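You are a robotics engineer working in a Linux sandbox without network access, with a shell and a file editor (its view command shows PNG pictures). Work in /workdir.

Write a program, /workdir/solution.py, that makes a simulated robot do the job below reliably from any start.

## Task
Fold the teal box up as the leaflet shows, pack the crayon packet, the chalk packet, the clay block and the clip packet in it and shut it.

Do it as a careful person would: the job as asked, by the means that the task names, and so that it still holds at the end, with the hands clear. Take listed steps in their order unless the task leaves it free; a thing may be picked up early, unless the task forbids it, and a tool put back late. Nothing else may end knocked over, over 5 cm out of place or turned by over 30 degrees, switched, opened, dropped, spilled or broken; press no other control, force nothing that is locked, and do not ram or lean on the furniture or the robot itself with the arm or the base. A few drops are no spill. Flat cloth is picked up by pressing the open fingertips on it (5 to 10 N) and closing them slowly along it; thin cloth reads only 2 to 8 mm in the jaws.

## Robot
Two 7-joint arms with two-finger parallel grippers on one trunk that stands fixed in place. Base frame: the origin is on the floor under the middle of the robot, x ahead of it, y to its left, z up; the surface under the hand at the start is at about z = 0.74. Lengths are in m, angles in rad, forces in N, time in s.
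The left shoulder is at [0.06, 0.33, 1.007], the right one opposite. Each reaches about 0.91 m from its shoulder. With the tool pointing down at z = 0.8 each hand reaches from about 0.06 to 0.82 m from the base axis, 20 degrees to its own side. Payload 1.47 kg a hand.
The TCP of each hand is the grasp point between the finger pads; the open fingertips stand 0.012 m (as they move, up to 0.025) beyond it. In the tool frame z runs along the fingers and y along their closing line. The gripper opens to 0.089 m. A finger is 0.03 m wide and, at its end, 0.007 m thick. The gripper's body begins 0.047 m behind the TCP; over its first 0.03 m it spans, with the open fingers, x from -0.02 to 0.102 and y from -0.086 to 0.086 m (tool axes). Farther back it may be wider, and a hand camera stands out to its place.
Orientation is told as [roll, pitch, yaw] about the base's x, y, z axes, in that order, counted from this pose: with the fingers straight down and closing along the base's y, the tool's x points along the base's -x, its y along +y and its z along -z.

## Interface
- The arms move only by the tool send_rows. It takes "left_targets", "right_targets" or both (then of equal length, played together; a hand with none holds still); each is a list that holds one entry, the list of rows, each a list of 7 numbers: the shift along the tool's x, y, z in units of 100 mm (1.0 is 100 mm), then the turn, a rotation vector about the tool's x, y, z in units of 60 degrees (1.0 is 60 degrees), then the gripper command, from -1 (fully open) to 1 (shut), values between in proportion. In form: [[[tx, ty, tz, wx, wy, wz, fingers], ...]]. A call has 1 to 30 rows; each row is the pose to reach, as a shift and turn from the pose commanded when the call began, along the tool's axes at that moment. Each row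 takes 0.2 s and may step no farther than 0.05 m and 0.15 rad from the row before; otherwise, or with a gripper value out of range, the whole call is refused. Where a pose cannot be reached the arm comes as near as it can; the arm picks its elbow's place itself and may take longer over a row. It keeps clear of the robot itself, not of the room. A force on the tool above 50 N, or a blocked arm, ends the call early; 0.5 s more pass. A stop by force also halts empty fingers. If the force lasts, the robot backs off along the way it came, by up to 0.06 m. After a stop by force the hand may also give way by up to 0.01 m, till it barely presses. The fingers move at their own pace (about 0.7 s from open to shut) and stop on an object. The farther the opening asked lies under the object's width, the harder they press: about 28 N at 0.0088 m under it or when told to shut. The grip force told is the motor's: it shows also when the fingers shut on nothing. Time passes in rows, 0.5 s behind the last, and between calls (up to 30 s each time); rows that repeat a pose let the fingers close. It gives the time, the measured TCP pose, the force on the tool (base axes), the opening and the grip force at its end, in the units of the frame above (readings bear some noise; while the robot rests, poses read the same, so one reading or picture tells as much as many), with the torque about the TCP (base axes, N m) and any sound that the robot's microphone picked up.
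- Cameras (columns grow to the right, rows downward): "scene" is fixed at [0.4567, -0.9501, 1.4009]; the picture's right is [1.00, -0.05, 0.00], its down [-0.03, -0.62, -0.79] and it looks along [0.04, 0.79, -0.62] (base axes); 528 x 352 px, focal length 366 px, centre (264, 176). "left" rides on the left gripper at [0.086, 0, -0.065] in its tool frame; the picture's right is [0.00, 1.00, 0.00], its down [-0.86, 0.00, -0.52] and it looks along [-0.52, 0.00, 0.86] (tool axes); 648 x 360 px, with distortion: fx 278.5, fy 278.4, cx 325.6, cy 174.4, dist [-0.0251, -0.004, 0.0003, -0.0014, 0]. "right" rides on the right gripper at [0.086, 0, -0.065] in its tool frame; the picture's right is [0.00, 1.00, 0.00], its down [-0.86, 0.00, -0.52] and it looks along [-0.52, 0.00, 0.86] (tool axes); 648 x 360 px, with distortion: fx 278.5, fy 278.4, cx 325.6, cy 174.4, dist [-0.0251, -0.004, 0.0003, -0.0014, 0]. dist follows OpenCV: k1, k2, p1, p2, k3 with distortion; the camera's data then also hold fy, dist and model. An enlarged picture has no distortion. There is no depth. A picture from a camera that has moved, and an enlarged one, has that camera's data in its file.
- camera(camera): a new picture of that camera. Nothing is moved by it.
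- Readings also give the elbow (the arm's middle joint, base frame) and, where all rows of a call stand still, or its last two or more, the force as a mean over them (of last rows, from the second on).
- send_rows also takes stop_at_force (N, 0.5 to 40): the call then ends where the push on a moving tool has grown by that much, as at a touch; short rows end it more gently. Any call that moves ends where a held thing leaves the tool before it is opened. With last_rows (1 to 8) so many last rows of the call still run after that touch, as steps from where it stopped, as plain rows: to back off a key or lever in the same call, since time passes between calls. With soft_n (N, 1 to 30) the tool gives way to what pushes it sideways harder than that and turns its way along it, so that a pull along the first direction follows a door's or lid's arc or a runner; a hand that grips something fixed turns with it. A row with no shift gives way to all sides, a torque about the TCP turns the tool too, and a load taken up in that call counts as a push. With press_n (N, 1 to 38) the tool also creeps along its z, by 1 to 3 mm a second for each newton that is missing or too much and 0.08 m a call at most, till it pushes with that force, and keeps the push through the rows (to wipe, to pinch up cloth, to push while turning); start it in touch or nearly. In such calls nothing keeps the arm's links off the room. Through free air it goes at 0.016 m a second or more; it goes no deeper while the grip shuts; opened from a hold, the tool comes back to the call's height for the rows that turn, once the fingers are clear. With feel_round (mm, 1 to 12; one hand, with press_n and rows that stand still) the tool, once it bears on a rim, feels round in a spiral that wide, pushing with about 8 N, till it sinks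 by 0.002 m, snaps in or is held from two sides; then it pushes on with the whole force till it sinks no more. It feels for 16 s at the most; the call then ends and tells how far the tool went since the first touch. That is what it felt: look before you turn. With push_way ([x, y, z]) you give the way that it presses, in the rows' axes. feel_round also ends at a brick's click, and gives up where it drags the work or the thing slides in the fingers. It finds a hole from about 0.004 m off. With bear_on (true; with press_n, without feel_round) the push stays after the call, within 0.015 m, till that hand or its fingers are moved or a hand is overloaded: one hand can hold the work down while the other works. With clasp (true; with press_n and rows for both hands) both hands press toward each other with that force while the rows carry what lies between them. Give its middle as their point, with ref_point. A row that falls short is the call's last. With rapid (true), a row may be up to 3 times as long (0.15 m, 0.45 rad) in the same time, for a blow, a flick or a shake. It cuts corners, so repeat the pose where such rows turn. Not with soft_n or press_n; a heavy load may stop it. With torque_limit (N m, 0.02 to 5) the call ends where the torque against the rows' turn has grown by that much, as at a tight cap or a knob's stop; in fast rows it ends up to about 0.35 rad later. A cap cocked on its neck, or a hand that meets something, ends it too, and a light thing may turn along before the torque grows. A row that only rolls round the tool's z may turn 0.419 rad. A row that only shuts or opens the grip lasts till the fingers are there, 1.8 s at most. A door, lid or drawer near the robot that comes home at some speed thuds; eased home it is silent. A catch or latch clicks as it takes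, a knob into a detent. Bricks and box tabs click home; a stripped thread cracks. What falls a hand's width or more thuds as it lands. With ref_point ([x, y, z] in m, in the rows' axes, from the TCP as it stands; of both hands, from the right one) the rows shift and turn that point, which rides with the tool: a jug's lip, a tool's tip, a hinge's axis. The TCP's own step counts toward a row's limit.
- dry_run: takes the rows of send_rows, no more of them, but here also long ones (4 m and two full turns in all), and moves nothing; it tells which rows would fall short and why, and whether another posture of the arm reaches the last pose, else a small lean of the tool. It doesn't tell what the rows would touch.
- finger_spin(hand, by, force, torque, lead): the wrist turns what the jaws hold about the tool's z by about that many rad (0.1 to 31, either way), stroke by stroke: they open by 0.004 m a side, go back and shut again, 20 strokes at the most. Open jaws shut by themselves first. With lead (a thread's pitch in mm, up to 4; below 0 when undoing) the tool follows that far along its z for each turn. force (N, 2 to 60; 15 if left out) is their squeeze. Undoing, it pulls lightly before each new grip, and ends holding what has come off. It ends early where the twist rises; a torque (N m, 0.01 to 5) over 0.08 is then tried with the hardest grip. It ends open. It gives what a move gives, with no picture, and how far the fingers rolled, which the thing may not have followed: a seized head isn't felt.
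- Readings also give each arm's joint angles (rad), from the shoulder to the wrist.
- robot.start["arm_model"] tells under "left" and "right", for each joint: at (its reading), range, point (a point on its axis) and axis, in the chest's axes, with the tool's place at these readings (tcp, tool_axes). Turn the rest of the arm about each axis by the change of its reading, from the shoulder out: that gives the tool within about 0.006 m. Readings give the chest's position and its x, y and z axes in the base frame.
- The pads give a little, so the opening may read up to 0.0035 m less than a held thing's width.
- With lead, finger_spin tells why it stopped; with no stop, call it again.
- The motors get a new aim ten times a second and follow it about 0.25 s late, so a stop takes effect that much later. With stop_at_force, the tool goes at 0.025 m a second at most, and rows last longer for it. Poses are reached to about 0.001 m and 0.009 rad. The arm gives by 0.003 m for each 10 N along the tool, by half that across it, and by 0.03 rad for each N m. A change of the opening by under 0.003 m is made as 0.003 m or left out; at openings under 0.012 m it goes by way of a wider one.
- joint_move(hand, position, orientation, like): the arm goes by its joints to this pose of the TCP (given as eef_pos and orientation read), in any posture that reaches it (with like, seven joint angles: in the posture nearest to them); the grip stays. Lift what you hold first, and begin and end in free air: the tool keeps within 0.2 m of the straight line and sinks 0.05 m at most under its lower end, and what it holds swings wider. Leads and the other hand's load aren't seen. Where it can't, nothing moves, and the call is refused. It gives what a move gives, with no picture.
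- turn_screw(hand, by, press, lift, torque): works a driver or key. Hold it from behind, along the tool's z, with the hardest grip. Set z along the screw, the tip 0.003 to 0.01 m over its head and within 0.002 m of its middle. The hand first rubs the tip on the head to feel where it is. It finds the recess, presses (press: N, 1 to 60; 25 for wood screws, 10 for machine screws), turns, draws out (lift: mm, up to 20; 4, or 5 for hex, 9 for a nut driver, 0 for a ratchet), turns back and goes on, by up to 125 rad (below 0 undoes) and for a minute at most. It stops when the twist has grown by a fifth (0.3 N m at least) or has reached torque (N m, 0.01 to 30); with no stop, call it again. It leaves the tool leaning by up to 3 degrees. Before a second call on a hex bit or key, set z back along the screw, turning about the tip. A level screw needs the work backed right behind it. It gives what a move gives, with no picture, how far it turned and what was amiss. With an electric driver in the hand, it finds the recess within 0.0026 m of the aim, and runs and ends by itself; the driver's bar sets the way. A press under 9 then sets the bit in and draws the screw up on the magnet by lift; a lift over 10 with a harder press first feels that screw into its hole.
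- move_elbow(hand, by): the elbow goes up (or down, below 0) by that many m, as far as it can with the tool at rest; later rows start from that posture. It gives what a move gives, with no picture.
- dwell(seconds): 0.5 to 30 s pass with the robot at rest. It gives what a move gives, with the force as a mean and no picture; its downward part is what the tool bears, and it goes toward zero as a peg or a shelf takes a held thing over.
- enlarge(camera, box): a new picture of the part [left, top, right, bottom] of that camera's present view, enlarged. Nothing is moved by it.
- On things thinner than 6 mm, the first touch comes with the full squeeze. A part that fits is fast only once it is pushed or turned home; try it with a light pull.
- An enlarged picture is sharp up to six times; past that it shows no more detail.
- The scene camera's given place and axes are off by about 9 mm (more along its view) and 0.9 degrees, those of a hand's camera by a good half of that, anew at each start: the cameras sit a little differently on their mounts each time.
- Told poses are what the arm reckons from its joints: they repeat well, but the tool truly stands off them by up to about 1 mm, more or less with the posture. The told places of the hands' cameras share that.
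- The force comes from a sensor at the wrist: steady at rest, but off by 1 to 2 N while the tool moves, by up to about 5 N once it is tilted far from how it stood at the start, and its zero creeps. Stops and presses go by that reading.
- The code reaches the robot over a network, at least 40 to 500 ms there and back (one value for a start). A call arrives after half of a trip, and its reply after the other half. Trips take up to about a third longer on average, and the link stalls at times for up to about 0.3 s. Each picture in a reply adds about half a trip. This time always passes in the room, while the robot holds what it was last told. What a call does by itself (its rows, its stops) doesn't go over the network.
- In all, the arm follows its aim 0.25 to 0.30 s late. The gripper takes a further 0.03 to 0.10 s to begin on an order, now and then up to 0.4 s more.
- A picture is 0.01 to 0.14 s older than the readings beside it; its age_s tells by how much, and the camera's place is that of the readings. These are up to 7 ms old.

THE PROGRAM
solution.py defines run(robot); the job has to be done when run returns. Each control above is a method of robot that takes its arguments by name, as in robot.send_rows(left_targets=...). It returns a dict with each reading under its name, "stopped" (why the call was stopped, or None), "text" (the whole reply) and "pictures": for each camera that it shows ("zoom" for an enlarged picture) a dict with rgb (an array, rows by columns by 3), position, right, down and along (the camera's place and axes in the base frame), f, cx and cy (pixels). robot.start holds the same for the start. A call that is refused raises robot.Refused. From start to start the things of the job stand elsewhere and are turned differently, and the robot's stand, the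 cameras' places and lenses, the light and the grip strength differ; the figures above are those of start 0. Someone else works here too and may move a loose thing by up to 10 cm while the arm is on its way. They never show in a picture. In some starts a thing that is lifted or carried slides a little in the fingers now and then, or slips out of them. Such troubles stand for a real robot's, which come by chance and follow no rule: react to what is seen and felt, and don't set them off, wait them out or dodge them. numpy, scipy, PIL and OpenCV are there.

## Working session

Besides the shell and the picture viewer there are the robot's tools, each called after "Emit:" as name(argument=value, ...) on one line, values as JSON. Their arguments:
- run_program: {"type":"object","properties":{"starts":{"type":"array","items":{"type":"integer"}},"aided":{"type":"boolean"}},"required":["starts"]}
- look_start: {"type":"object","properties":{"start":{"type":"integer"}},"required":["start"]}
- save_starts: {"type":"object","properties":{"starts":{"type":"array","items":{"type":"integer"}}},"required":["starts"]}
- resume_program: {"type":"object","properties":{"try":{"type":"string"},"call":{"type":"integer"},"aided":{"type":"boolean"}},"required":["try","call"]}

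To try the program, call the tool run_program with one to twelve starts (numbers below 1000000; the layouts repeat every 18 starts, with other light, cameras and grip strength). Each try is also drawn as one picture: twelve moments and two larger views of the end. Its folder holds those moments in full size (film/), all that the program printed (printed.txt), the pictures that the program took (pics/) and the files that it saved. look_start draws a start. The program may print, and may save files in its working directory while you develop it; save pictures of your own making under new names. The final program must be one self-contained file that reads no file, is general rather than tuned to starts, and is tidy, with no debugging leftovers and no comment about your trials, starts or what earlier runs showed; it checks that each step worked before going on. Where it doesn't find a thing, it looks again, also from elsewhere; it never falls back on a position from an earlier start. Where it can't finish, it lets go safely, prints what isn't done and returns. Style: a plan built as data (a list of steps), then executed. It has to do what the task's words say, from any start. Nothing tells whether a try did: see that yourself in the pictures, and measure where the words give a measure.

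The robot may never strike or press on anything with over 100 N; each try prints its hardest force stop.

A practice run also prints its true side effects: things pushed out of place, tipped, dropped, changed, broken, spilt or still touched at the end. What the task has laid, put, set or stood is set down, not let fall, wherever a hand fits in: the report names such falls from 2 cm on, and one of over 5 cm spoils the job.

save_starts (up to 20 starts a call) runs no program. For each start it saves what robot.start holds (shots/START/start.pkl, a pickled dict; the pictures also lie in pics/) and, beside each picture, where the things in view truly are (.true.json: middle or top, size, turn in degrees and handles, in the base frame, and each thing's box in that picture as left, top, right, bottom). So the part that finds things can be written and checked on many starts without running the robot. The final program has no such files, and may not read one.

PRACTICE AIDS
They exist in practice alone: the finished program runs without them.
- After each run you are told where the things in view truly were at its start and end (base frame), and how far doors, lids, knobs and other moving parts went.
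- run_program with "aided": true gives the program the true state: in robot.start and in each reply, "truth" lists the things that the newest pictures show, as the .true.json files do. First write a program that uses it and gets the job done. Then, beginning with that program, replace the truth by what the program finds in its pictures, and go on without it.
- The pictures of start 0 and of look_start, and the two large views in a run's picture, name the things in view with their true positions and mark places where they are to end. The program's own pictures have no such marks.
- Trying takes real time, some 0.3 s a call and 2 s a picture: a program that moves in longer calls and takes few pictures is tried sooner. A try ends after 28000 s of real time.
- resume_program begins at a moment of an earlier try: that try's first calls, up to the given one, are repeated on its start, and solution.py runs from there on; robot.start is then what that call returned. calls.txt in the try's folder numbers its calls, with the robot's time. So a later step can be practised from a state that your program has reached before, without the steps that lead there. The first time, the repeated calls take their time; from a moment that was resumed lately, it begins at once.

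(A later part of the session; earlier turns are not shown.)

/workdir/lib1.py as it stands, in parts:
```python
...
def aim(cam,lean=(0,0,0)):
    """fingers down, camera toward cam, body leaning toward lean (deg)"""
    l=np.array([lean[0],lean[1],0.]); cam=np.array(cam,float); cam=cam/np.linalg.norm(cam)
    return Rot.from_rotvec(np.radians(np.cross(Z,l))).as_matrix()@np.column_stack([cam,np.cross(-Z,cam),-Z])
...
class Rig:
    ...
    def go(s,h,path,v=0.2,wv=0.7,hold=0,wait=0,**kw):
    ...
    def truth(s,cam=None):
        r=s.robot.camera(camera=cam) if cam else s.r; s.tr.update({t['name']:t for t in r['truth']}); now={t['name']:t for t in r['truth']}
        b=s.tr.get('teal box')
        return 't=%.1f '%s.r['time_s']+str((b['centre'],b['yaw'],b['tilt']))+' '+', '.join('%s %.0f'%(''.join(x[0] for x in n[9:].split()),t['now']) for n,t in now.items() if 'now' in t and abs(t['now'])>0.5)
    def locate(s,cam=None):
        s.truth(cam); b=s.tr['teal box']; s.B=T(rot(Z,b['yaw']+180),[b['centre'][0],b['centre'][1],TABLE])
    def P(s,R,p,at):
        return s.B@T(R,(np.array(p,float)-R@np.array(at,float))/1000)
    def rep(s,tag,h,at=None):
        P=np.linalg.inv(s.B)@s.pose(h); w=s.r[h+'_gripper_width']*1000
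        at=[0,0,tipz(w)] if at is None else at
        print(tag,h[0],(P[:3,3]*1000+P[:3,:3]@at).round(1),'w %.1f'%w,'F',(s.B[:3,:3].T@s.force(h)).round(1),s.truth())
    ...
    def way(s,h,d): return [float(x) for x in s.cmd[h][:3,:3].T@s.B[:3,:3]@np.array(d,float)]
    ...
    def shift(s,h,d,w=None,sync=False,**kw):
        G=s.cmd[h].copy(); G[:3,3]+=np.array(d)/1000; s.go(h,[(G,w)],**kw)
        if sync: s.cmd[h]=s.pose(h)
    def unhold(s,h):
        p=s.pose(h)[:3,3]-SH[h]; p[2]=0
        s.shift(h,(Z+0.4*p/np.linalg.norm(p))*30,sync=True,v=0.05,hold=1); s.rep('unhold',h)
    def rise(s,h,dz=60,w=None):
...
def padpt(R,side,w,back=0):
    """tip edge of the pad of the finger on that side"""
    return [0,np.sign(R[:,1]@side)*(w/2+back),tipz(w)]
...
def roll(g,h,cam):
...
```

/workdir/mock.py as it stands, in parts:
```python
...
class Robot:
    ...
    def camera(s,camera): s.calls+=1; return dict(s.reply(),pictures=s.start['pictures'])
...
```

Emit:
run_program(starts=[9], aided=true)

```text
start 9: the program ran to its end; ended at 148 s after 70 calls; force stops 0; side effects: art box is still touched; picture: runs/023_start9/film.png
truly, at the start (base frame, m): teal box middle [0.515, -0.069, 0.741], turned 179.0 degrees; crayon packet middle [0.727, 0.292, 0.757], turned 118.0 degrees; teal box inside top [0.515, -0.071, 0.743], turned 179.0 degrees; chalk packet middle [0.686, 0.371, 0.759], turned 118.0 degrees; clay block middle [0.612, 0.231, 0.758], turned 118.0 degrees; clip packet middle [0.57, 0.311, 0.758], turned 118.0 degrees; teal box back wall middle [0.512, -0.182, 0.741], turned to -0.0 degrees (shut 90.0, open 0.0); teal box right side middle [0.387, -0.066, 0.741], turned to 0.0 degrees (shut 90.0, open 0.0); teal box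 right back ear middle [0.384, -0.178, 0.741], turned to 0.0 degrees (shut 90.0, open 0.0); teal box front wall middle [0.518, 0.044, 0.741], turned to -0.0 degrees (shut 90.0, open 0.0); teal box left side middle [0.643, -0.072, 0.741], turned to 0.0 degrees (shut 90.0, open 0.0); teal box left back ear middle [0.64, -0.185, 0.741], turned to 0.0 degrees (shut 90.0, open 0.0); teal box wall top middle [0.519, 0.074, 0.741], turned to -0.0 degrees (shut 90.0, open 0.0); order board middle [0.649, 0.301, 0.744], turned 118.0 degrees; teal box right front ear middle [0.39, 0.047, 0.741], turned to -0.0 degrees (shut 90.0, open 0.0); teal box lid middle [0.509, -0.29, 0.741], turned to 0.0 degrees (shut 90.0, open 0.0)
truly, at the end (base frame, m): teal box middle [0.516, -0.071, 0.741], turned 178.0 degrees; crayon packet middle [0.727, 0.292, 0.757], turned 118.0 degrees; teal box inside top [0.516, -0.073, 0.743], turned 178.0 degrees; chalk packet middle [0.686, 0.371, 0.759], turned 118.0 degrees; clay block middle [0.612, 0.231, 0.758], turned 118.0 degrees; clip packet middle [0.57, 0.311, 0.758], turned 118.0 degrees; teal box back wall middle [0.513, -0.184, 0.741], turned to 0.2 degrees (shut 90.0, open 0.0); teal box right back ear middle [0.428, -0.152, 0.778], turned to 90.1 degrees (shut 90.0, open 0.0); teal box left back ear middle [0.6, -0.157, 0.778], turned to 90.5 degrees (shut 90.0, open 0.0); teal box front wall middle [0.519, 0.042, 0.742], turned to 0.6 degrees (shut 90.0, open 0.0); teal box left front ear middle [0.605, 0.009, 0.778], turned to 90.8 degrees (shut 90.0, open 0.0); teal box right front ear middle [0.433, 0.014, 0.778], turned to 91.1 degrees (shut 90.0, open 0.0); teal box wall top middle [0.52, 0.072, 0.742], turned to 0.3 degrees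 (shut 90.0, open 0.0); teal box right side middle [0.403, -0.068, 0.766], turned to 65.4 degrees (shut 90.0, open 0.0); teal box left side middle [0.629, -0.074, 0.766], turned to 64.8 degrees (shut 90.0, open 0.0); teal box inner wall middle [0.521, 0.101, 0.743], turned to 0.5 degrees (shut 90.0, open 0.0)
truly, parts that move: teal box back wall turns from 90 (shut) to 0 (open) degrees: -0 at the start, -0 to 0.8 on the way, 0.2 at the end; teal box right side turns from 90 (shut) to 0 (open) degrees: 0 at the start, 0 to 138.1 on the way, 65.4 at the end; teal box right back ear turns from 90 (shut) to 0 (open) degrees: 0 at the start, -6.1 to 172 on the way, 90.1 at the end; teal box front wall turns from 90 (shut) to 0 (open) degrees: -0 at the start, -0 to 0.6 on the way, 0.6 at the end; teal box left side turns from 90 (shut) to 0 (open) degrees: 0 at the start, 0 to 135.6 on the way, 64.8 at the end; teal box left back ear turns from 90 (shut) to 0 (open) degrees: 0 at the start, -2 to 172 on the way, 90.5 at the end; teal box wall top turns from 90 (shut) to 0 (open) degrees: -0 at the start, -0 to 0.3 on the way, 0.3 at the end; teal box right front ear turns from 90 (shut) to 0 (open) degrees: -0 at the start, -6.1 to 172 on the way, 91.1 at the end
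one l [100.2  83.6  78. ] w 53.9 F [-0.   0.4 -0.2] t=113.8 ([0.516, -0.071, 0.741], 178.0, 0) lfe 92, rbe 90, lbe 90, ls 65, l 1, rs 65
   >> stopped in row 5 (right hand): the held thing left the tool; the commanded pose is now the measured one
unhold r [   2.8 -105.5   14.9] w 59.5 F [ 0.3  0.  -0.1] t=118.6 ([0.515, -0.071, 0.741], 178.0, 0) lbe 90, rbe 90, ls 65, rs 65, lfe 91
hold r [  0.2 -54.9   2.9] w 31.1 F [-4.   1.3 30.8] t=123.2 ([0.516, -0.071, 0.741], 178.0, 0) rbe 90, lbe 90, rs 65, ls 65, rfe 91, lfe 91
at edge l [  0.5 196.6   0.9] w 45.1 F [-1.7  4.8  2.9] t=126.4 ([0.516, -0.071, 0.741], 178.0, 0) rbe 90, lbe 90, rs 65, ls 65, lfe 91, rfe 91
prised l [  0.4 151.7  81.3] w 44.1 F [ 0.5  0.6 -0.2] t=129.6 ([0.516, -0.071, 0.741], 178.0, 0) rbe 90, lbe 90, fw 1, lfe 91, rfe 91, rs 65, ls 65
let go l [  0.7 203.3  56.9] w 44.1 F [-0.   0.3 -0.2] t=131.2 ([0.516, -0.071, 0.741], 178.0, 0) rbe 90, lbe 90, fw 1, rs 65, ls 65, lfe 91, rfe 91
front up l [ -0.  100.9  85.2] w 0.0 F [-0.   0.2 -0.4] t=135.6 ([0.516, -0.071, 0.741], 178.0, 0) rbe 90, lbe 90, fw 1, lfe 91, rfe 91, rs 65, ls 65
roll l [-0.7 87.1 80.2] w 19.9 F [0.2 0.5 0.2] t=136.8 ([0.516, -0.071, 0.741], 178.0, 0) rbe 90, lbe 90, fw 1, rfe 91, lfe 91, rs 65, ls 65
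roll l [-0.2 73.6 75. ] w 37.4 F [0.3 0.4 0.2] t=138.0 ([0.516, -0.071, 0.741], 178.0, 0) rbe 90, lbe 90, fw 1, rfe 91, lfe 91, rs 65, ls 65
roll l [-0.6 69.6 56.9] w 43.7 F [ 0.1  0.6 -0.3] t=139.2 ([0.516, -0.071, 0.741], 178.0, 0) rbe 90, fw 1, lbe 90, rfe 91, lfe 91, rs 65, ls 65
roll l [-0.7 69.4 37. ] w 39.5 F [ 0.3  0.2 -0.3] t=140.4 ([0.516, -0.071, 0.741], 178.0, 0) fw 1, rbe 90, rfe 91, lfe 91, lbe 90, rs 65, ls 65
roll l [-0.5 71.5 18.1] w 35.3 F [-0.2  0.3  0.2] t=141.7 ([0.516, -0.071, 0.741], 178.0, 0) fw 1, rfe 91, lfe 91, rbe 90, lbe 90, rs 65, ls 65
roll l [-0.5 77.2 14.8] w 23.1 F [ 0.4 -0.1 -0.1] t=142.7 ([0.516, -0.071, 0.741], 178.0, 0) fw 1, rfe 91, lfe 91, rbe 90, lbe 90, rs 65, ls 65
roll l [-0.7 81.5 15.3] w 11.9 F [0.3 0.3 0. ] t=143.7 ([0.516, -0.071, 0.741], 178.0, 0) fw 1, rfe 91, lfe 91, rbe 90, lbe 90, rs 65, ls 65
roll l [-0.4 82.7 15.2] w 6.3 F [ 0.2  0.3 -0.1] t=145.2 ([0.516, -0.071, 0.741], 178.0, 0) fw 1, rfe 91, lfe 91, rbe 90, lbe 90, rs 65, ls 65
rolled l [ 0.2 82.9 80.3] w 30.4 F [-0.1 -0.1  0. ] t=147.4 ([0.516, -0.071, 0.741], 178.0, 0) rbe 90, lbe 90, fw 1, lfe 91, rfe 91, rs 65, ls 65
t=147.4 ([0.516, -0.071, 0.741], 178.0, 0) rbe 90, lbe 90, fw 1, lfe 91, rfe 91, rs 65, ls 65
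```

```bash
cd /workdir; cut -c1-170 runs/023_start9/printed.txt | head -34; tail -22 runs/023_start9/calls.txt | head -12
```

```text
hold l [54.5 49.7  2.7] w 31.8 F [-1.1  2.3 28.1] t=12.5 ([0.515, -0.069, 0.741], 178.0, 0) 
at edge r [-153.2   50.7    0.9] w 44.8 F [-2.6  0.8  4. ] t=24.0 ([0.515, -0.069, 0.741], 178.0, 0) 
prised r [-144.    50.6   28.4] w 45.8 F [-10.4   1.2   2.1] t=27.2 ([0.515, -0.069, 0.741], 179.0, 0) rs 32
let go r [-161.    49.7   20.7] w 44.1 F [ 0.1  0.3 -0.1] t=28.4 ([0.515, -0.069, 0.741], 179.0, 0) rs 10
over r [-69.7 -20.7  29.6] w 29.7 F [-4.7 -2.1  7.2] t=34.0 ([0.516, -0.07, 0.741], 179.0, 0) rs 138, rbe -6, rfe -6
back r [-121.7  -19.5   77.7] w 28.7 F [-0.   0.1  0. ] t=35.8 ([0.516, -0.07, 0.741], 179.0, 0) rs 70, rbe -1, rfe -1
   >> stopped in row 5 (left hand): the held thing left the tool; the commanded pose is now the measured one
unhold l [56.1 36.8 10.7] w 28.7 F [-0.4  0.7  0.1] t=39.4 ([0.516, -0.07, 0.741], 179.0, 0) rbe -1, rs 70
hold l [-45.6  50.3   2.4] w 31.1 F [-1.6  4.1 30.7] t=44.2 ([0.516, -0.07, 0.741], 179.0, 0) rs 70, rfe -1, rbe -1
at edge r [154.8  49.7   1.1] w 44.8 F [4.3 1.  2.2] t=49.9 ([0.516, -0.07, 0.741], 179.0, 0) rs 70, rfe -1, rbe -1
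prised r [143.5  48.9  32.3] w 45.1 F [8.6 0.8 1.5] t=53.1 ([0.515, -0.07, 0.741], 179.0, 0) ls 36, rs 70, rfe -1, rbe -1
let go r [162.1  49.9  19.3] w 43.7 F [0.3 0.  0.4] t=54.4 ([0.515, -0.07, 0.741], 179.0, 0) ls 13, rs 70, rfe -1, rbe -1
over r [ 72.4 -21.3  32.2] w 30.1 F [ 3.4 -0.5  4.9] t=59.8 ([0.515, -0.07, 0.741], 178.0, 0) ls 136, rs 70, rfe -1, lbe -2, lfe -2, rbe -1
back r [121.3 -20.2  78.2] w 29.7 F [ 0.3  0.  -0.2] t=61.6 ([0.515, -0.07, 0.741], 178.0, 0) rs 70, ls 69, rfe -1, lbe -1, lfe -1, rbe -1
   >> stopped in row 5 (left hand): the held thing left the tool; the commanded pose is now the measured one
unhold l [-41.4  34.7  15.6] w 28.7 F [-0.   0.2  0.2] t=64.8 ([0.515, -0.071, 0.741], 178.0, 0) rs 70, lbe -1, rfe -1, ls 69, lfe -1
hold l [-0.7 69.1  1.9] w 63.3 F [-1.7  1.9 29.1] t=69.4 ([0.515, -0.071, 0.741], 178.0, 0) lbe -1, rfe -1, lfe -1, rs 70, ls 69
ear 105 r [ 97.8 -88.2  21.2] w 58.4 F [ 0.2 -0.7  0.9] t=73.4 ([0.515, -0.071, 0.741], 178.0, 0) lbe 106, ls 79, rfe -1, lfe -1, rs 70
pinched r [100.6 -54.4  20. ] w 8.8 F [ 0.1 -2.4  0.4] t=75.6 ([0.515, -0.071, 0.741], 178.0, 0) lbe 172, ls 89, lfe -1, rfe -1, rs 70
ear done r [ 99.7 -83.9  77.8] w 54.2 F [0.1 0.1 0.2] t=77.7 ([0.515, -0.071, 0.741], 178.0, 0) lbe 91, ls 65, rfe -1, lfe -1, rs 70
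ear 105 r [-99.2 -88.5  21.6] w 58.4 F [ 0.2 -0.8  0.6] t=82.5 ([0.515, -0.071, 0.741], 178.0, 0) rbe 109, rs 80, rfe -1, lfe -1, ls 65
pinched r [-97.5 -53.3  22.1] w 9.1 F [ 5.8 -0.  -0.5] t=84.8 ([0.515, -0.071, 0.741], 178.0, 0) rbe 172, rs 88, rfe -1, lfe -1, ls 65, lbe 91
ear done r [-100.4  -83.8   78.6] w 54.2 F [0.3 0.  0.3] t=86.6 ([0.515, -0.071, 0.741], 178.0, 0) rbe 91, rs 64, rfe -1, lfe -1, ls 65
   >> stopped in row 5 (left hand): the held thing left the tool; the commanded pose is now the measured one
unhold l [ 1.4 55.6 12.9] w 59.5 F [0.4 0.1 0.3] t=88.1 ([0.515, -0.071, 0.741], 178.0, 0) rbe 90, rs 64, lfe -1, rfe -1, ls 65, lbe 91
hold r [  -0.7 -119.4    1.9] w 63.3 F [-4.1  2.2 30.9] t=96.0 ([0.515, -0.071, 0.741], 178.0, 0) rbe 90, lbe 91, rfe -1, rs 64, ls 65
ear 105 l [-99.   88.7  21. ] w 58.4 F [-0.2  1.5  0.3] t=99.9 ([0.515, -0.071, 0.741], 178.0, 0) rfe 107, rbe 90, rs 80, lbe 91, ls 65
pinched l [-99.1  53.8  22.5] w 9.1 F [3.7 0.9 0.3] t=102.1 ([0.515, -0.071, 0.743], 178.0, 1) rfe 172, bw 1, rs 89, rbe 90, lbe 91, l 1, ls 65
ear done l [-99.8  82.7  77.5] w 54.2 F [-0.2  0.4 -0.2] t=104.7 ([0.515, -0.071, 0.741], 178.0, 0) rfe 91, rbe 90, lbe 90, rs 65, l 1, ls 65
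ear 105 l [99.3 88.4 21.2] w 58.4 F [0.4 1.2 0.3] t=109.8 ([0.515, -0.071, 0.741], 178.0, 0) lfe 109, lbe 90, rbe 90, ls 77, l 1, rs 65
pinched l [99.6 52.9 20.2] w 9.1 F [-3.8  2.7  1.4] t=112.0 ([0.516, -0.071, 0.741], 178.0, 0) lfe 172, ls 89, lbe 90, rbe 90, l 1, rs 65
ear done l [100.2  83.6  78. ] w 53.9 F [-0.   0.4 -0.2] t=113.8 ([0.516, -0.071, 0.741], 178.0, 0) lfe 92, rbe 90, lbe 90, ls 65, l 1, rs 65
   >> stopped in row 5 (right hand): the held thing left the tool; the commanded pose is now the measured one
unhold r [   2.8 -105.5   14.9] w 59.5 F [ 0.3  0.  -0.1] t=118.6 ([0.515, -0.071, 0.741], 178.0, 0) lbe 90, rbe 90, ls 65, rs 65, lfe 91
49 112.0 s send_rows
50 113.8 s send_rows
51 117.3 s send_rows
52 118.6 s send_rows
53 120.0 s send_rows
54 121.0 s send_rows
55 123.2 s send_rows
56 124.8 s send_rows
57 126.4 s send_rows
58 129.6 s send_rows
59 131.2 s send_rows
60 135.6 s send_rows
```

View /workdir/runs/023_start9/film.png

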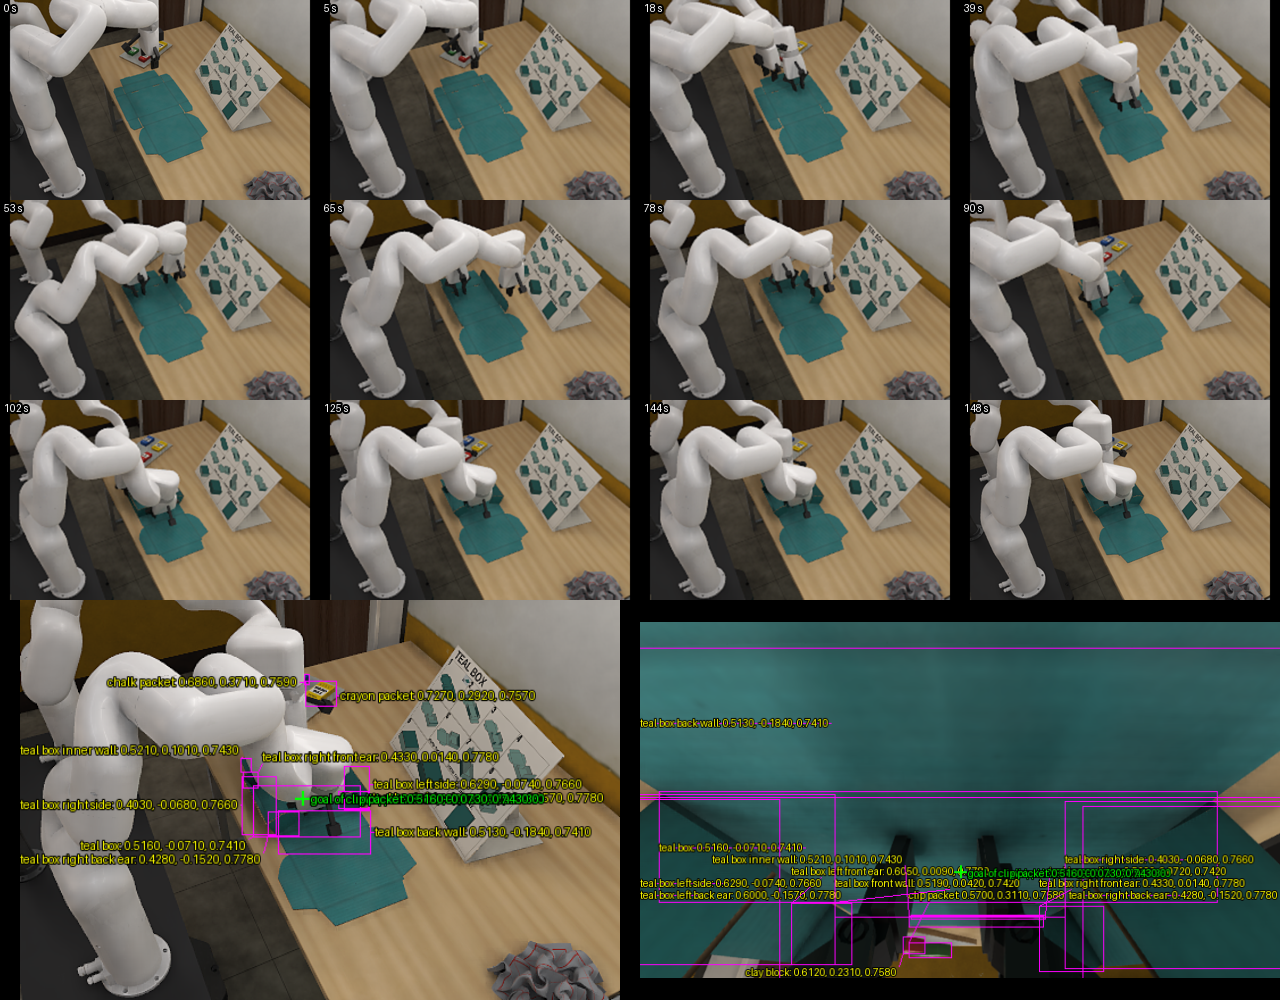

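```bash
cd /workdir; sed -i 's/s.shift(h,(Z+0.4\*p\/np.linalg.norm(p))\*30,sync=True/s.shift(h,(Z+0.4*p\/np.linalg.norm(p))*28,w=min(89,s.w[h]+8),sync=True/' lib1.py; cat > body.py <<'EOF'
def run(robot):
    g=Rig(robot); g.locate('left'); h='left'
    H=np.array([0,86.5,0]); o=V; L=110; w=44
    R=aim(U,6*o); at=padpt(R,o,w)
    g.go(h,[(g.P(R,H+o*(L+5)-Z*0.6,at),w),(g.P(R,H+o*(L-2)-Z*0.6,at),w)],v=0.02); g.rep('at edge',h,at)
    g.go(h,[],hold=5,press_n=14,push_way=g.way(h,-o)); g.rep('pressed',h,at)
    ts=np.radians(np.arange(0,49,3))
    p=[o*L*np.cos(t)*(1-0.04*t*t)+Z*L*np.sin(t) for t in ts]
    for i in range(0,len(p)-2,2):
        C=g.cmd[h]; path=[]
        for j in(1,2):
            G=C.copy(); G[:3,3]+=g.B[:3,:3]@(p[i+j]-p[i])/1000; path.append((G,w))
        g.go(h,path,press_n=14,push_way=g.way(h,-o)); g.rep('up',h,at)
    g.shift(h,g.B[:3,:3]@(o*55-Z*25),sync=True,v=0.08,hold=1); g.rep('let go',h,at)
    g.locate(); roll(g,'left',U)
    print(g.truth('scene'))
EOF
cat lib1.py body.py > solution.py; python3 mock.py 9 2>&1| grep -E "==|Error|line"
```

```text
== start 9 calls 26 t 47
```

Emit:
resume_program(try="023_start9", call=56, aided=true)

```text
start 9: the program ran to its end; ended at 154 s after 23 calls; force stops 0; side effects: art box is still touched; picture: runs/024_start9/film.png
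truly, at the start (base frame, m): teal box middle [0.515, -0.069, 0.741], turned 179.0 degrees; crayon packet middle [0.727, 0.292, 0.757], turned 118.0 degrees; teal box inside top [0.515, -0.071, 0.743], turned 179.0 degrees; chalk packet middle [0.686, 0.371, 0.759], turned 118.0 degrees; clay block middle [0.612, 0.231, 0.758], turned 118.0 degrees; clip packet middle [0.57, 0.311, 0.758], turned 118.0 degrees; teal box back wall middle [0.512, -0.182, 0.741], turned to -0.0 degrees (shut 90.0, open 0.0); teal box right side middle [0.387, -0.066, 0.741], turned to 0.0 degrees (shut 90.0, open 0.0); teal box right back ear middle [0.384, -0.178, 0.741], turned to 0.0 degrees (shut 90.0, open 0.0); teal box front wall middle [0.518, 0.044, 0.741], turned to -0.0 degrees (shut 90.0, open 0.0); teal box left side middle [0.643, -0.072, 0.741], turned to 0.0 degrees (shut 90.0, open 0.0); teal box left back ear middle [0.64, -0.185, 0.741], turned to 0.0 degrees (shut 90.0, open 0.0); teal box wall top middle [0.519, 0.074, 0.741], turned to -0.0 degrees (shut 90.0, open 0.0); order board middle [0.649, 0.301, 0.744], turned 118.0 degrees; teal box right front ear middle [0.39, 0.047, 0.741], turned to -0.0 degrees (shut 90.0, open 0.0); teal box lid middle [0.509, -0.29, 0.741], turned to 0.0 degrees (shut 90.0, open 0.0)
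truly, at the end (base frame, m): teal box middle [0.516, -0.072, 0.741], turned 178.0 degrees; crayon packet middle [0.727, 0.292, 0.757], turned 118.0 degrees; teal box inside top [0.516, -0.074, 0.743], turned 178.0 degrees; clay block middle [0.612, 0.231, 0.758], turned 118.0 degrees; clip packet middle [0.57, 0.311, 0.758], turned 118.0 degrees; teal box back wall middle [0.513, -0.185, 0.741], turned to 0.3 degrees (shut 90.0, open 0.0); teal box right back ear middle [0.428, -0.152, 0.778], turned to 90.1 degrees (shut 90.0, open 0.0); teal box left back ear middle [0.6, -0.157, 0.778], turned to 90.4 degrees (shut 90.0, open 0.0); teal box front wall middle [0.52, 0.041, 0.742], turned to 0.2 degrees (shut 90.0, open 0.0); teal box right front ear middle [0.433, 0.013, 0.778], turned to 91.1 degrees (shut 90.0, open 0.0); teal box left front ear middle [0.605, 0.008, 0.778], turned to 90.8 degrees (shut 90.0, open 0.0); teal box wall top middle [0.521, 0.071, 0.742], turned to 6.5 degrees (shut 90.0, open 0.0); teal box right side middle [0.404, -0.069, 0.766], turned to 65.4 degrees (shut 90.0, open 0.0); teal box left side middle [0.629, -0.075, 0.766], turned to 64.7 degrees (shut 90.0, open 0.0); teal box inner wall middle [0.522, 0.1, 0.745], turned to -1.5 degrees (shut 90.0, open 0.0); teal box lid middle [0.51, -0.293, 0.742], turned to -0.3 degrees (shut 90.0, open 0.0)
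truly, parts that move: teal box back wall turns from 90 (shut) to 0 (open) degrees: -0 at the start, -0 to 0.8 on the way, 0.3 at the end; teal box right side turns from 90 (shut) to 0 (open) degrees: 0 at the start, 0 to 138.1 on the way, 65.4 at the end; teal box right back ear turns from 90 (shut) to 0 (open) degrees: 0 at the start, -6.1 to 172 on the way, 90.1 at the end; teal box front wall turns from 90 (shut) to 0 (open) degrees: -0 at the start, -0 to 8.4 on the way, 0.2 at the end; teal box left side turns from 90 (shut) to 0 (open) degrees: 0 at the start, 0 to 135.6 on the way, 64.7 at the end; teal box left back ear turns from 90 (shut) to 0 (open) degrees: 0 at the start, -2 to 172 on the way, 90.4 at the end; teal box wall top turns from 90 (shut) to 0 (open) degrees: -0 at the start, -0 to 17.5 on the way, 6.5 at the end; teal box right front ear turns from 90 (shut) to 0 (open) degrees: -0 at the start, -6.1 to 172 on the way, 91.1 at the end
.8 F [-1.   9.4  2.6] t=132.2 ([0.516, -0.072, 0.741], 178.0, 0) iw 15, wt 18, fw 8, rbe 90, lbe 90, lfe 91, rs 65, rfe 91, ls 65
up l [ -0.5 166.8  54.7] w 44.1 F [ 0.5  0.1 -0.5] t=133.2 ([0.516, -0.072, 0.741], 178.0, 0) wt 6, iw -2, rbe 90, lbe 90, rfe 91, lfe 91, rs 65, ls 65
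up l [  0.4 148.8  63.7] w 44.1 F [0.5 0.  0. ] t=134.2 ([0.516, -0.072, 0.741], 178.0, 0) wt 6, rbe 90, iw -2, lbe 90, lfe 91, rfe 91, rs 65, ls 65
up l [  0.2 129.4  73.8] w 44.1 F [ 0.5  0.1 -0.1] t=135.2 ([0.516, -0.072, 0.741], 178.0, 0) rbe 90, lbe 90, wt 6, lfe 91, rfe 91, iw -2, rs 65, ls 65
up l [ -0.1 110.3  80.9] w 44.1 F [-0.1  0.4 -0.1] t=136.2 ([0.516, -0.072, 0.741], 178.0, 0) rbe 90, lbe 90, rfe 91, lfe 91, wt 6, rs 65, ls 65, iw -2
let go l [  0.1 165.   55.9] w 44.1 F [ 0.1  0.4 -0.3] t=137.8 ([0.516, -0.072, 0.741], 178.0, 0) wt 6, iw -2, rbe 90, lbe 90, lfe 91, rfe 91, rs 65, ls 65
front up l [  0.1 101.6  84.8] w 0.0 F [ 0.5  0.1 -0.2] t=142.7 ([0.516, -0.072, 0.741], 178.0, 0) rbe 90, lbe 90, lfe 91, rfe 91, wt 6, rs 65, iw -2, ls 65
roll l [-0.2 87.8 80.3] w 19.9 F [0.1 0.4 0. ] t=143.9 ([0.516, -0.072, 0.741], 178.0, 0) rbe 90, lbe 90, rfe 91, lfe 91, wt 6, rs 65, ls 65, iw -2
roll l [ 0.1 73.3 75.4] w 37.4 F [ 0.1  0.8 -0.1] t=145.1 ([0.516, -0.072, 0.741], 178.0, 0) rbe 90, lbe 90, rfe 91, lfe 91, wt 6, rs 65, ls 65, iw -2
roll l [-0.3 69.7 57.3] w 44.1 F [0.4 0.5 0. ] t=146.3 ([0.516, -0.072, 0.741], 178.0, 0) rbe 90, lbe 90, rfe 91, lfe 91, wt 6, rs 65, ls 65, iw -2
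roll l [-0.7 69.3 37.3] w 39.5 F [-0.1 -0.1  0.2] t=147.5 ([0.516, -0.072, 0.741], 178.0, 0) rbe 90, rfe 91, lfe 91, wt 6, lbe 90, iw -2, rs 65, ls 65
roll l [-0.2 71.  18.2] w 35.3 F [-0.1  0.4 -0.1] t=148.7 ([0.516, -0.072, 0.741], 178.0, 0) wt 6, rfe 91, lfe 91, rbe 90, lbe 90, iw -2, rs 65, ls 65
roll l [-0.  76.4 15.3] w 23.1 F [ 0.1  0.2 -0.3] t=149.7 ([0.516, -0.072, 0.741], 178.0, 0) wt 6, rfe 91, lfe 91, rbe 90, lbe 90, iw -2, rs 65, ls 65
roll l [-0.1 82.2 15.2] w 12.3 F [ 0.4  0.5 -0.1] t=150.7 ([0.516, -0.072, 0.741], 178.0, 0) wt 6, rfe 91, lfe 91, rbe 90, lbe 90, iw -2, rs 65, ls 65
roll l [ 0.4 83.  15.1] w 6.6 F [ 0.1 -0.1 -0.1] t=151.7 ([0.516, -0.072, 0.741], 178.0, 0) wt 6, rfe 91, lfe 91, rbe 90, lbe 90, iw -2, rs 65, ls 65
rolled l [ 0.2 82.3 80.4] w 29.7 F [0.1 0.6 0. ] t=153.9 ([0.516, -0.072, 0.741], 178.0, 0) rbe 90, lbe 90, rfe 91, lfe 91, wt 6, rs 65, ls 65, iw -2
t=153.9 ([0.516, -0.072, 0.741], 178.0, 0) rbe 90, lbe 90, rfe 91, lfe 91, wt 6, rs 65, ls 65, iw -2
```

```bash
cd /workdir; cut -c1-170 runs/024_start9/printed.txt | head -8
```

```text
at edge l [  0.9 196.7   0.8] w 44.8 F [-0.9  3.2  4.3] t=126.5 ([0.516, -0.071, 0.741], 178.0, 0) rbe 90, lbe 90, rs 65, ls 65, lfe 91, rfe 91
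pressed l [  1.1 195.4   0.5] w 46.9 F [-2.4 10.5  5.3] t=128.1 ([0.516, -0.071, 0.741], 178.0, 0) rbe 90, lbe 90, rs 65, lfe 91, ls 65, rfe 91
up l [  1.3 194.4   8.9] w 46.5 F [-0.3 13.5  0.5] t=129.1 ([0.516, -0.071, 0.741], 178.0, 0) iw 4, wt 4, fw 1, rbe 90, lbe 90, rs 65, lfe 91, ls 65, rfe 91
up l [  1.3 191.4  21.7] w 45.8 F [-0.1 11.3  1. ] t=130.1 ([0.516, -0.072, 0.741], 178.0, 0) iw 8, wt 8, fw 3, rbe 90, lbe 90, rs 65, lfe 91, rfe 91, ls 65
up l [  1.5 186.9  33.1] w 46.5 F [ 0.1 11.   2.4] t=131.2 ([0.516, -0.072, 0.741], 178.0, 0) iw 12, wt 13, fw 5, rbe 90, lbe 90, lfe 91, rs 65, rfe 91, ls 65
up l [  1.6 180.9  44.6] w 45.8 F [-1.   9.4  2.6] t=132.2 ([0.516, -0.072, 0.741], 178.0, 0) iw 15, wt 18, fw 8, rbe 90, lbe 90, lfe 91, rs 65, rfe 91, ls 65
up l [ -0.5 166.8  54.7] w 44.1 F [ 0.5  0.1 -0.5] t=133.2 ([0.516, -0.072, 0.741], 178.0, 0) wt 6, iw -2, rbe 90, lbe 90, rfe 91, lfe 91, rs 65, ls 65
up l [  0.4 148.8  63.7] w 44.1 F [0.5 0.  0. ] t=134.2 ([0.516, -0.072, 0.741], 178.0, 0) wt 6, rbe 90, iw -2, lbe 90, lfe 91, rfe 91, rs 65, ls 65
```

```bash
cd /workdir; cat > body.py <<'EOF'
def run(robot):
    g=Rig(robot); g.locate('left'); h='left'
    H=np.array([0,86.5,0]); o=V; L=110; w=44
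    R=aim(U,6*o); at=padpt(R,o,w)
    g.go(h,[(g.P(R,H+o*(L+5)-Z*0.6,at),w),(g.P(R,H+o*(L-2)-Z*0.6,at),w)],v=0.02); g.rep('at edge',h,at)
    C=g.cmd[h]; path=[]
    for z in np.arange(4,53,4):
        G=C.copy(); G[:3,3]+=g.B[:3,:3]@(-o*0.0085*z*z+Z*z)/1000; path.append((G,w))
    g.go(h,path,wait=6,press_n=15,push_way=g.way(h,-o)); g.rep('up',h,at)
    g.shift(h,g.B[:3,:3]@(o*42-Z*25),sync=True,v=0.08,hold=1); g.rep('let go',h,at)
    g.locate(); w=40
    def pt(th,r,lean):
        t=np.radians(th); R=aim(U,lean*o); at=padpt(R,o,w)
        return (g.P(R,H+o*r*np.cos(t)+Z*(r*np.sin(t)),at),w)
    g.go(h,[pt(0.3,115,6),pt(0.3,104,6)],v=0.05); g.rep('2a',h,at)
    for th in(10,20,35,50,65,80):
        g.go(h,[pt(th-5,103-th*0.1,min(20,6+th*0.4)),pt(th,103-th*0.1,min(20,8+th*0.4))],v=0.06); g.rep('2a',h,at)
    g.go(h,[pt(60,105,20),pt(40,110,20),pt(25,125,20)],v=0.08); g.rep('rel',h,at)
EOF
cat lib1.py body.py > solution.py; python3 mock.py 9 2>&1| grep -E "==|Error|line"
```

```text
== start 9 calls 15 t 38
```

Emit:
resume_program(try="023_start9", call=56, aided=true)

```text
start 9: the program ran to its end; ended at 143 s after 12 calls; force stops 0; side effects: art box is still touched; picture: runs/025_start9/film.png
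truly, at the start (base frame, m): teal box middle [0.515, -0.069, 0.741], turned 179.0 degrees; crayon packet middle [0.727, 0.292, 0.757], turned 118.0 degrees; teal box inside top [0.515, -0.071, 0.743], turned 179.0 degrees; chalk packet middle [0.686, 0.371, 0.759], turned 118.0 degrees; clay block middle [0.612, 0.231, 0.758], turned 118.0 degrees; clip packet middle [0.57, 0.311, 0.758], turned 118.0 degrees; teal box back wall middle [0.512, -0.182, 0.741], turned to -0.0 degrees (shut 90.0, open 0.0); teal box right side middle [0.387, -0.066, 0.741], turned to 0.0 degrees (shut 90.0, open 0.0); teal box right back ear middle [0.384, -0.178, 0.741], turned to 0.0 degrees (shut 90.0, open 0.0); teal box front wall middle [0.518, 0.044, 0.741], turned to -0.0 degrees (shut 90.0, open 0.0); teal box left side middle [0.643, -0.072, 0.741], turned to 0.0 degrees (shut 90.0, open 0.0); teal box left back ear middle [0.64, -0.185, 0.741], turned to 0.0 degrees (shut 90.0, open 0.0); teal box wall top middle [0.519, 0.074, 0.741], turned to -0.0 degrees (shut 90.0, open 0.0); order board middle [0.649, 0.301, 0.744], turned 118.0 degrees; teal box right front ear middle [0.39, 0.047, 0.741], turned to -0.0 degrees (shut 90.0, open 0.0); teal box lid middle [0.509, -0.29, 0.741], turned to 0.0 degrees (shut 90.0, open 0.0)
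truly, at the end (base frame, m): teal box middle [0.516, -0.072, 0.741], turned 178.0 degrees; crayon packet middle [0.727, 0.292, 0.757], turned 118.0 degrees; teal box inside top [0.516, -0.074, 0.743], turned 178.0 degrees; chalk packet middle [0.686, 0.371, 0.759], turned 118.0 degrees; clay block middle [0.612, 0.231, 0.758], turned 118.0 degrees; teal box inner wall middle [0.521, 0.086, 0.788], turned to 3.4 degrees (shut 90.0, open 0.0); teal box back wall middle [0.513, -0.185, 0.741], turned to 0.2 degrees (shut 90.0, open 0.0); teal box wall top middle [0.521, 0.065, 0.767], turned to 17.3 degrees (shut 90.0, open 0.0); teal box right back ear middle [0.428, -0.152, 0.778], turned to 90.1 degrees (shut 90.0, open 0.0); teal box left back ear middle [0.6, -0.158, 0.778], turned to 90.5 degrees (shut 90.0, open 0.0); teal box front wall middle [0.52, 0.039, 0.753], turned to 25.3 degrees (shut 90.0, open 0.0); teal box right side middle [0.404, -0.069, 0.766], turned to 65.4 degrees (shut 90.0, open 0.0); teal box left side middle [0.629, -0.076, 0.766], turned to 64.8 degrees (shut 90.0, open 0.0); teal box left front ear middle [0.605, 0.008, 0.778], turned to 90.8 degrees (shut 90.0, open 0.0); teal box right front ear middle [0.433, 0.013, 0.778], turned to 91.1 degrees (shut 90.0, open 0.0); teal box lid middle [0.509, -0.293, 0.742], turned to -0.2 degrees (shut 90.0, open 0.0)
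truly, parts that move: teal box back wall turns from 90 (shut) to 0 (open) degrees: -0 at the start, -0 to 0.2 on the way, 0.2 at the end; teal box right side turns from 90 (shut) to 0 (open) degrees: 0 at the start, 0 to 65.4 on the way, 65.4 at the end; teal box right back ear turns from 90 (shut) to 0 (open) degrees: 0 at the start, 0 to 90.1 on the way, 90.1 at the end; teal box front wall turns from 90 (shut) to 0 (open) degrees: -0 at the start, -0.1 to 57.9 on the way, 25.3 at the end; teal box left side turns from 90 (shut) to 0 (open) degrees: 0 at the start, 0 to 64.8 on the way, 64.8 at the end; teal box left back ear turns from 90 (shut) to 0 (open) degrees: 0 at the start, 0 to 90.5 on the way, 90.5 at the end; teal box wall top turns from 90 (shut) to 0 (open) degrees: -0 at the start, -0 to 41.2 on the way, 17.3 at the end; teal box right front ear turns from 90 (shut) to 0 (open) degrees: -0 at the start, -0 to 91.1 on the way, 91.1 at the end
at edge l [  0.9 196.7   0.8] w 44.8 F [-0.9  3.2  4.3] t=126.5 ([0.516, -0.071, 0.741], 178.0, 0) rbe 90, lbe 90, rs 65, ls 65, lfe 91, rfe 91
up l [  1.7 167.8  52. ] w 45.1 F [-0.2  6.3  3. ] t=130.9 ([0.516, -0.072, 0.741], 178.0, 0) iw 16, wt 41, fw 2, rbe 90, lbe 90, lfe 91, rfe 91, rs 65, ls 65
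let go l [ -0.  204.7  25.5] w 44.1 F [ 0.1  0.2 -0.2] t=132.5 ([0.516, -0.072, 0.741], 178.0, 0) iw 2, wt 16, rbe 90, lbe 90, rs 65, ls 65, lfe 91, rfe 91
2a l [  1.2 197.2   1.9] w 40.9 F [-2.   7.   3.9] t=134.1 ([0.516, -0.072, 0.741], 178.0, 0) wt 10, rbe 90, lbe 90, rs 65, ls 65, lfe 91, rfe 91
2a l [  1.1 191.3  17.8] w 40.3 F [0.4 3.8 0.3] t=135.1 ([0.516, -0.072, 0.741], 178.0, 0) iw 5, wt 22, fw 1, rbe 90, lbe 90, rs 65, lfe 91, ls 65, rfe 91
2a l [  0.4 184.5  34.4] w 39.9 F [ 0.3  2.4 -0.4] t=136.1 ([0.516, -0.072, 0.741], 178.0, 0) iw 6, wt 25, fw 8, rbe 90, lbe 90, rs 65, lfe 91, rfe 91, ls 65
2a l [ -0.2 170.5  56.7] w 39.9 F [ 0.3  2.1 -1. ] t=137.3 ([0.516, -0.072, 0.741], 178.0, 0) iw 9, wt 31, rbe 90, fw 17, lbe 90, rs 65, lfe 91, rfe 91, ls 65
2a l [  0.5 151.6  75.1] w 39.9 F [-1.4  2.7  0.1] t=138.6 ([0.516, -0.072, 0.741], 178.0, 0) iw 10, wt 34, rbe 90, fw 29, lbe 90, rs 65, lfe 91, rfe 91, ls 65
2a l [  0.5 130.   87.7] w 39.9 F [-0.7  3.   0.4] t=139.8 ([0.516, -0.072, 0.741], 178.0, 0) iw 11, wt 36, rbe 90, lbe 90, fw 43, rs 65, lfe 91, rfe 91, ls 65
2a l [  0.4 105.4  94.4] w 39.9 F [1.4 2.4 2. ] t=141.0 ([0.516, -0.072, 0.741], 178.0, 0) iw 12, wt 36, rbe 90, lbe 90, fw 58, rs 65, lfe 91, rfe 91, ls 65
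rel l [  0.4 201.6  53. ] w 39.5 F [0.2 0.6 0.3] t=143.4 ([0.516, -0.072, 0.741], 178.0, 0) iw 3, wt 17, rbe 90, lbe 90, fw 25, rs 65, ls 65, lfe 91, rfe 91
```

```bash
cd /workdir; tail -2 runs/025_start9/calls.txt; cat > body.py <<'EOF'
def run(robot):
    g=Rig(robot); g.locate('left'); h='left'
    def pt(v,z,w,lean=0):
        R=aim(U,lean*V); return (g.P(R,[0,v,z],padpt(R,-V,w)),w)
    g.go(h,[pt(200,50,0,30),pt(180,36,0,35)],v=0.08,hold=1); g.rep('2b',h)
    for v,z,w,l in((160,45,0,35),(140,62,0,30),(118,75,0,20),(100,82,0,10),(86,84,12,0),(72,80,24,0),(55,75,38,0),(48,57,44,0),(50,37,40,0),(54,18,35,0),(66,15,23,0),(76,15,12,0),(80,15,6,0)):
        g.go(h,[pt(v,z,w,l)],v=0.05,hold=1); g.rep('roll',h)
    g.go(h,[pt(68,15,30),pt(68,80,30)],v=0.08,hold=1); g.rep('rolled',h)
    g.robot.camera(camera='left')
EOF
cat lib1.py body.py > solution.py; python3 mock.py 9 2>&1| grep -E "==|Error|line"
```

```text
67 141.0 s send_rows
68 143.4 s send_rows
== start 9 calls 18 t 24
```

Emit:
resume_program(try="025_start9", call=68, aided=true)

```text
start 9: the program ran to its end; ended at 170 s after 17 calls; force stops 0; side effects: art box is still touched; art box inner is still touched; picture: runs/026_start9/film.png
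truly, at the start (base frame, m): teal box middle [0.515, -0.069, 0.741], turned 179.0 degrees; crayon packet middle [0.727, 0.292, 0.757], turned 118.0 degrees; teal box inside top [0.515, -0.071, 0.743], turned 179.0 degrees; chalk packet middle [0.686, 0.371, 0.759], turned 118.0 degrees; clay block middle [0.612, 0.231, 0.758], turned 118.0 degrees; clip packet middle [0.57, 0.311, 0.758], turned 118.0 degrees; teal box back wall middle [0.512, -0.182, 0.741], turned to -0.0 degrees (shut 90.0, open 0.0); teal box right side middle [0.387, -0.066, 0.741], turned to 0.0 degrees (shut 90.0, open 0.0); teal box right back ear middle [0.384, -0.178, 0.741], turned to 0.0 degrees (shut 90.0, open 0.0); teal box front wall middle [0.518, 0.044, 0.741], turned to -0.0 degrees (shut 90.0, open 0.0); teal box left side middle [0.643, -0.072, 0.741], turned to 0.0 degrees (shut 90.0, open 0.0); teal box left back ear middle [0.64, -0.185, 0.741], turned to 0.0 degrees (shut 90.0, open 0.0); teal box wall top middle [0.519, 0.074, 0.741], turned to -0.0 degrees (shut 90.0, open 0.0); order board middle [0.649, 0.301, 0.744], turned 118.0 degrees; teal box right front ear middle [0.39, 0.047, 0.741], turned to -0.0 degrees (shut 90.0, open 0.0); teal box lid middle [0.509, -0.29, 0.741], turned to 0.0 degrees (shut 90.0, open 0.0)
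truly, at the end (base frame, m): teal box middle [0.517, -0.072, 0.741], turned 178.0 degrees; crayon packet middle [0.727, 0.292, 0.757], turned 118.0 degrees; teal box inside top [0.517, -0.074, 0.743], turned 178.0 degrees; teal box inner wall middle [0.519, -0.013, 0.816], turned to 4.7 degrees (shut 90.0, open 0.0); teal box wall top middle [0.519, 0.009, 0.797], turned to 41.7 degrees (shut 90.0, open 0.0); teal box front wall middle [0.519, 0.013, 0.768], turned to 92.9 degrees (shut 90.0, open 0.0); teal box back wall middle [0.513, -0.185, 0.741], turned to 0.3 degrees (shut 90.0, open 0.0); teal box right back ear middle [0.426, -0.153, 0.778], turned to 90.1 degrees (shut 90.0, open 0.0); teal box left back ear middle [0.602, -0.158, 0.779], turned to 90.4 degrees (shut 90.0, open 0.0); teal box right front ear middle [0.43, 0.004, 0.778], turned to 109.9 degrees (shut 90.0, open 0.0); teal box left front ear middle [0.609, -0.002, 0.778], turned to 110.0 degrees (shut 90.0, open 0.0); teal box right side middle [0.403, -0.069, 0.765], turned to 62.4 degrees (shut 90.0, open 0.0); teal box left side middle [0.631, -0.076, 0.765], turned to 62.0 degrees (shut 90.0, open 0.0); teal box lid middle [0.51, -0.293, 0.742], turned to -0.3 degrees (shut 90.0, open 0.0); teal box right lid wing middle [0.392, -0.293, 0.742], turned to 0.0 degrees (shut 90.0, open 0.0); teal box left lid wing middle [0.628, -0.3, 0.742], turned to 0.0 degrees (shut 90.0, open 0.0)
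truly, parts that move: teal box back wall turns from 90 (shut) to 0 (open) degrees: -0 at the start, -0 to 0.3 on the way, 0.3 at the end; teal box right side turns from 90 (shut) to 0 (open) degrees: 0 at the start, 0 to 73.7 on the way, 62.4 at the end; teal box right back ear turns from 90 (shut) to 0 (open) degrees: 0 at the start, 0 to 90.1 on the way, 90.1 at the end; teal box front wall turns from 90 (shut) to 0 (open) degrees: -0 at the start, -0.1 to 107.1 on the way, 92.9 at the end; teal box left side turns from 90 (shut) to 0 (open) degrees: 0 at the start, 0 to 74.4 on the way, 62 at the end; teal box left back ear turns from 90 (shut) to 0 (open) degrees: 0 at the start, 0 to 90.5 on the way, 90.4 at the end; teal box wall top turns from 90 (shut) to 0 (open) degrees: -0 at the start, -0 to 69.5 on the way, 41.7 at the end; teal box right front ear turns from 90 (shut) to 0 (open) degrees: -0 at the start, -0 to 149.4 on the way, 109.9 at the end
90, lbe 90, fw 6, rs 65, ls 65, lfe 91, rfe 91
roll l [  0.7 161.9  46.2] w 0.0 F [-1.9  5.   4.3] t=146.5 ([0.516, -0.072, 0.741], 178.0, 0) iw 15, wt 58, fw 3, rbe 90, lbe 90, rs 65, ls 65, lfe 91, rfe 91
roll l [  0.8 141.1  64.2] w 0.0 F [0.8 3.1 3.1] t=147.9 ([0.516, -0.072, 0.741], 178.0, 0) iw 14, wt 61, fw 19, rbe 90, lbe 90, lfe 91, rs 65, rfe 91, ls 65
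roll l [  0.5 118.8  75.6] w 0.0 F [0.7 2.2 2. ] t=149.3 ([0.516, -0.072, 0.741], 178.0, 0) iw 13, wt 64, fw 36, rbe 90, lbe 90, lfe 91, rfe 91, rs 65, ls 65
roll l [ -0.7 100.6  81.9] w 0.0 F [-0.9  2.6  1. ] t=150.7 ([0.516, -0.072, 0.741], 178.0, 0) iw 12, wt 62, fw 51, rbe 90, lbe 90, rfe 91, lfe 91, rs 65, ls 65
roll l [-0.2 93.3 84.7] w 11.9 F [-0.1  2.   0.7] t=151.9 ([0.516, -0.072, 0.741], 178.0, 0) iw 11, wt 61, fw 59, rbe 90, lbe 90, rfe 91, lfe 91, rs 65, ls 65
roll l [ 0.3 83.7 81.6] w 24.1 F [0.6 1.1 2.4] t=152.9 ([0.516, -0.072, 0.741], 178.0, 0) iw 11, wt 63, fw 68, rbe 90, lbe 90, rfe 91, lfe 91, rs 65, ls 65
roll l [-0.  73.6 76.7] w 38.8 F [0.7 1.5 2.8] t=154.1 ([0.517, -0.072, 0.741], 178.0, 0) iw 11, wt 62, fw 79, rbe 90, lbe 90, rfe 101, lfe 102, rs 66, ls 65
roll l [ 1.1 67.  62.1] w 45.5 F [ 1.2 -1.1  6.8] t=155.3 ([0.517, -0.072, 0.741], 178.0, 0) iw 13, wt 64, fw 83, rbe 90, lbe 90, lfe 114, rfe 114, rs 68, ls 68
roll l [ 1.8 69.5 47.1] w 44.1 F [-2.8  5.  15.7] t=157.1 ([0.517, -0.072, 0.741], 178.0, 0) wt 62, iw 5, fw 99, rbe 90, lbe 90, lfe 137, rfe 137, rs 74, ls 74
   >> stopped in row 3 (left hand): the held thing left the tool; the commanded pose is now the measured one
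roll l [ 2.1 66.9 33.2] w 58.4 F [-3.2  3.8  9. ] t=158.9 ([0.517, -0.072, 0.741], 178.0, 0) wt 51, iw 6, fw 107, rbe 90, lbe 90, lfe 147, rfe 148, rs 65, ls 65
roll l [ 2.3 71.4 24.7] w 63.7 F [ 0.4 -4.  11.7] t=160.1 ([0.517, -0.072, 0.741], 178.0, 0) wt 64, fw 103, iw 10, rbe 90, lbe 90, lfe 149, rfe 149, rs 64, ls 64
roll l [ 2.1 76.3 25.4] w 63.7 F [ 0.6 -3.3 12.3] t=161.2 ([0.517, -0.072, 0.741], 178.0, 0) wt 69, fw 98, iw 11, rbe 90, lbe 90, lfe 148, rfe 148, rs 64, ls 64
roll l [ 2.1 76.6 25.1] w 64.0 F [-0.5 -3.5 13. ] t=162.2 ([0.517, -0.072, 0.741], 178.0, 0) wt 70, fw 98, iw 11, rbe 90, lbe 90, lfe 148, rfe 148, rs 64, ls 64
   >> stopped in row 5 (left hand): the held thing left the tool; the commanded pose is now the measured one
rolled l [ 0.2 85.1 61.1] w 31.5 F [0.7 2.2 1.1] t=169.6 ([0.517, -0.072, 0.741], 178.0, 0) iw 5, wt 42, fw 91, rbe 90, lbe 90, rfe 107, lfe 107, rs 62, ls 62
```

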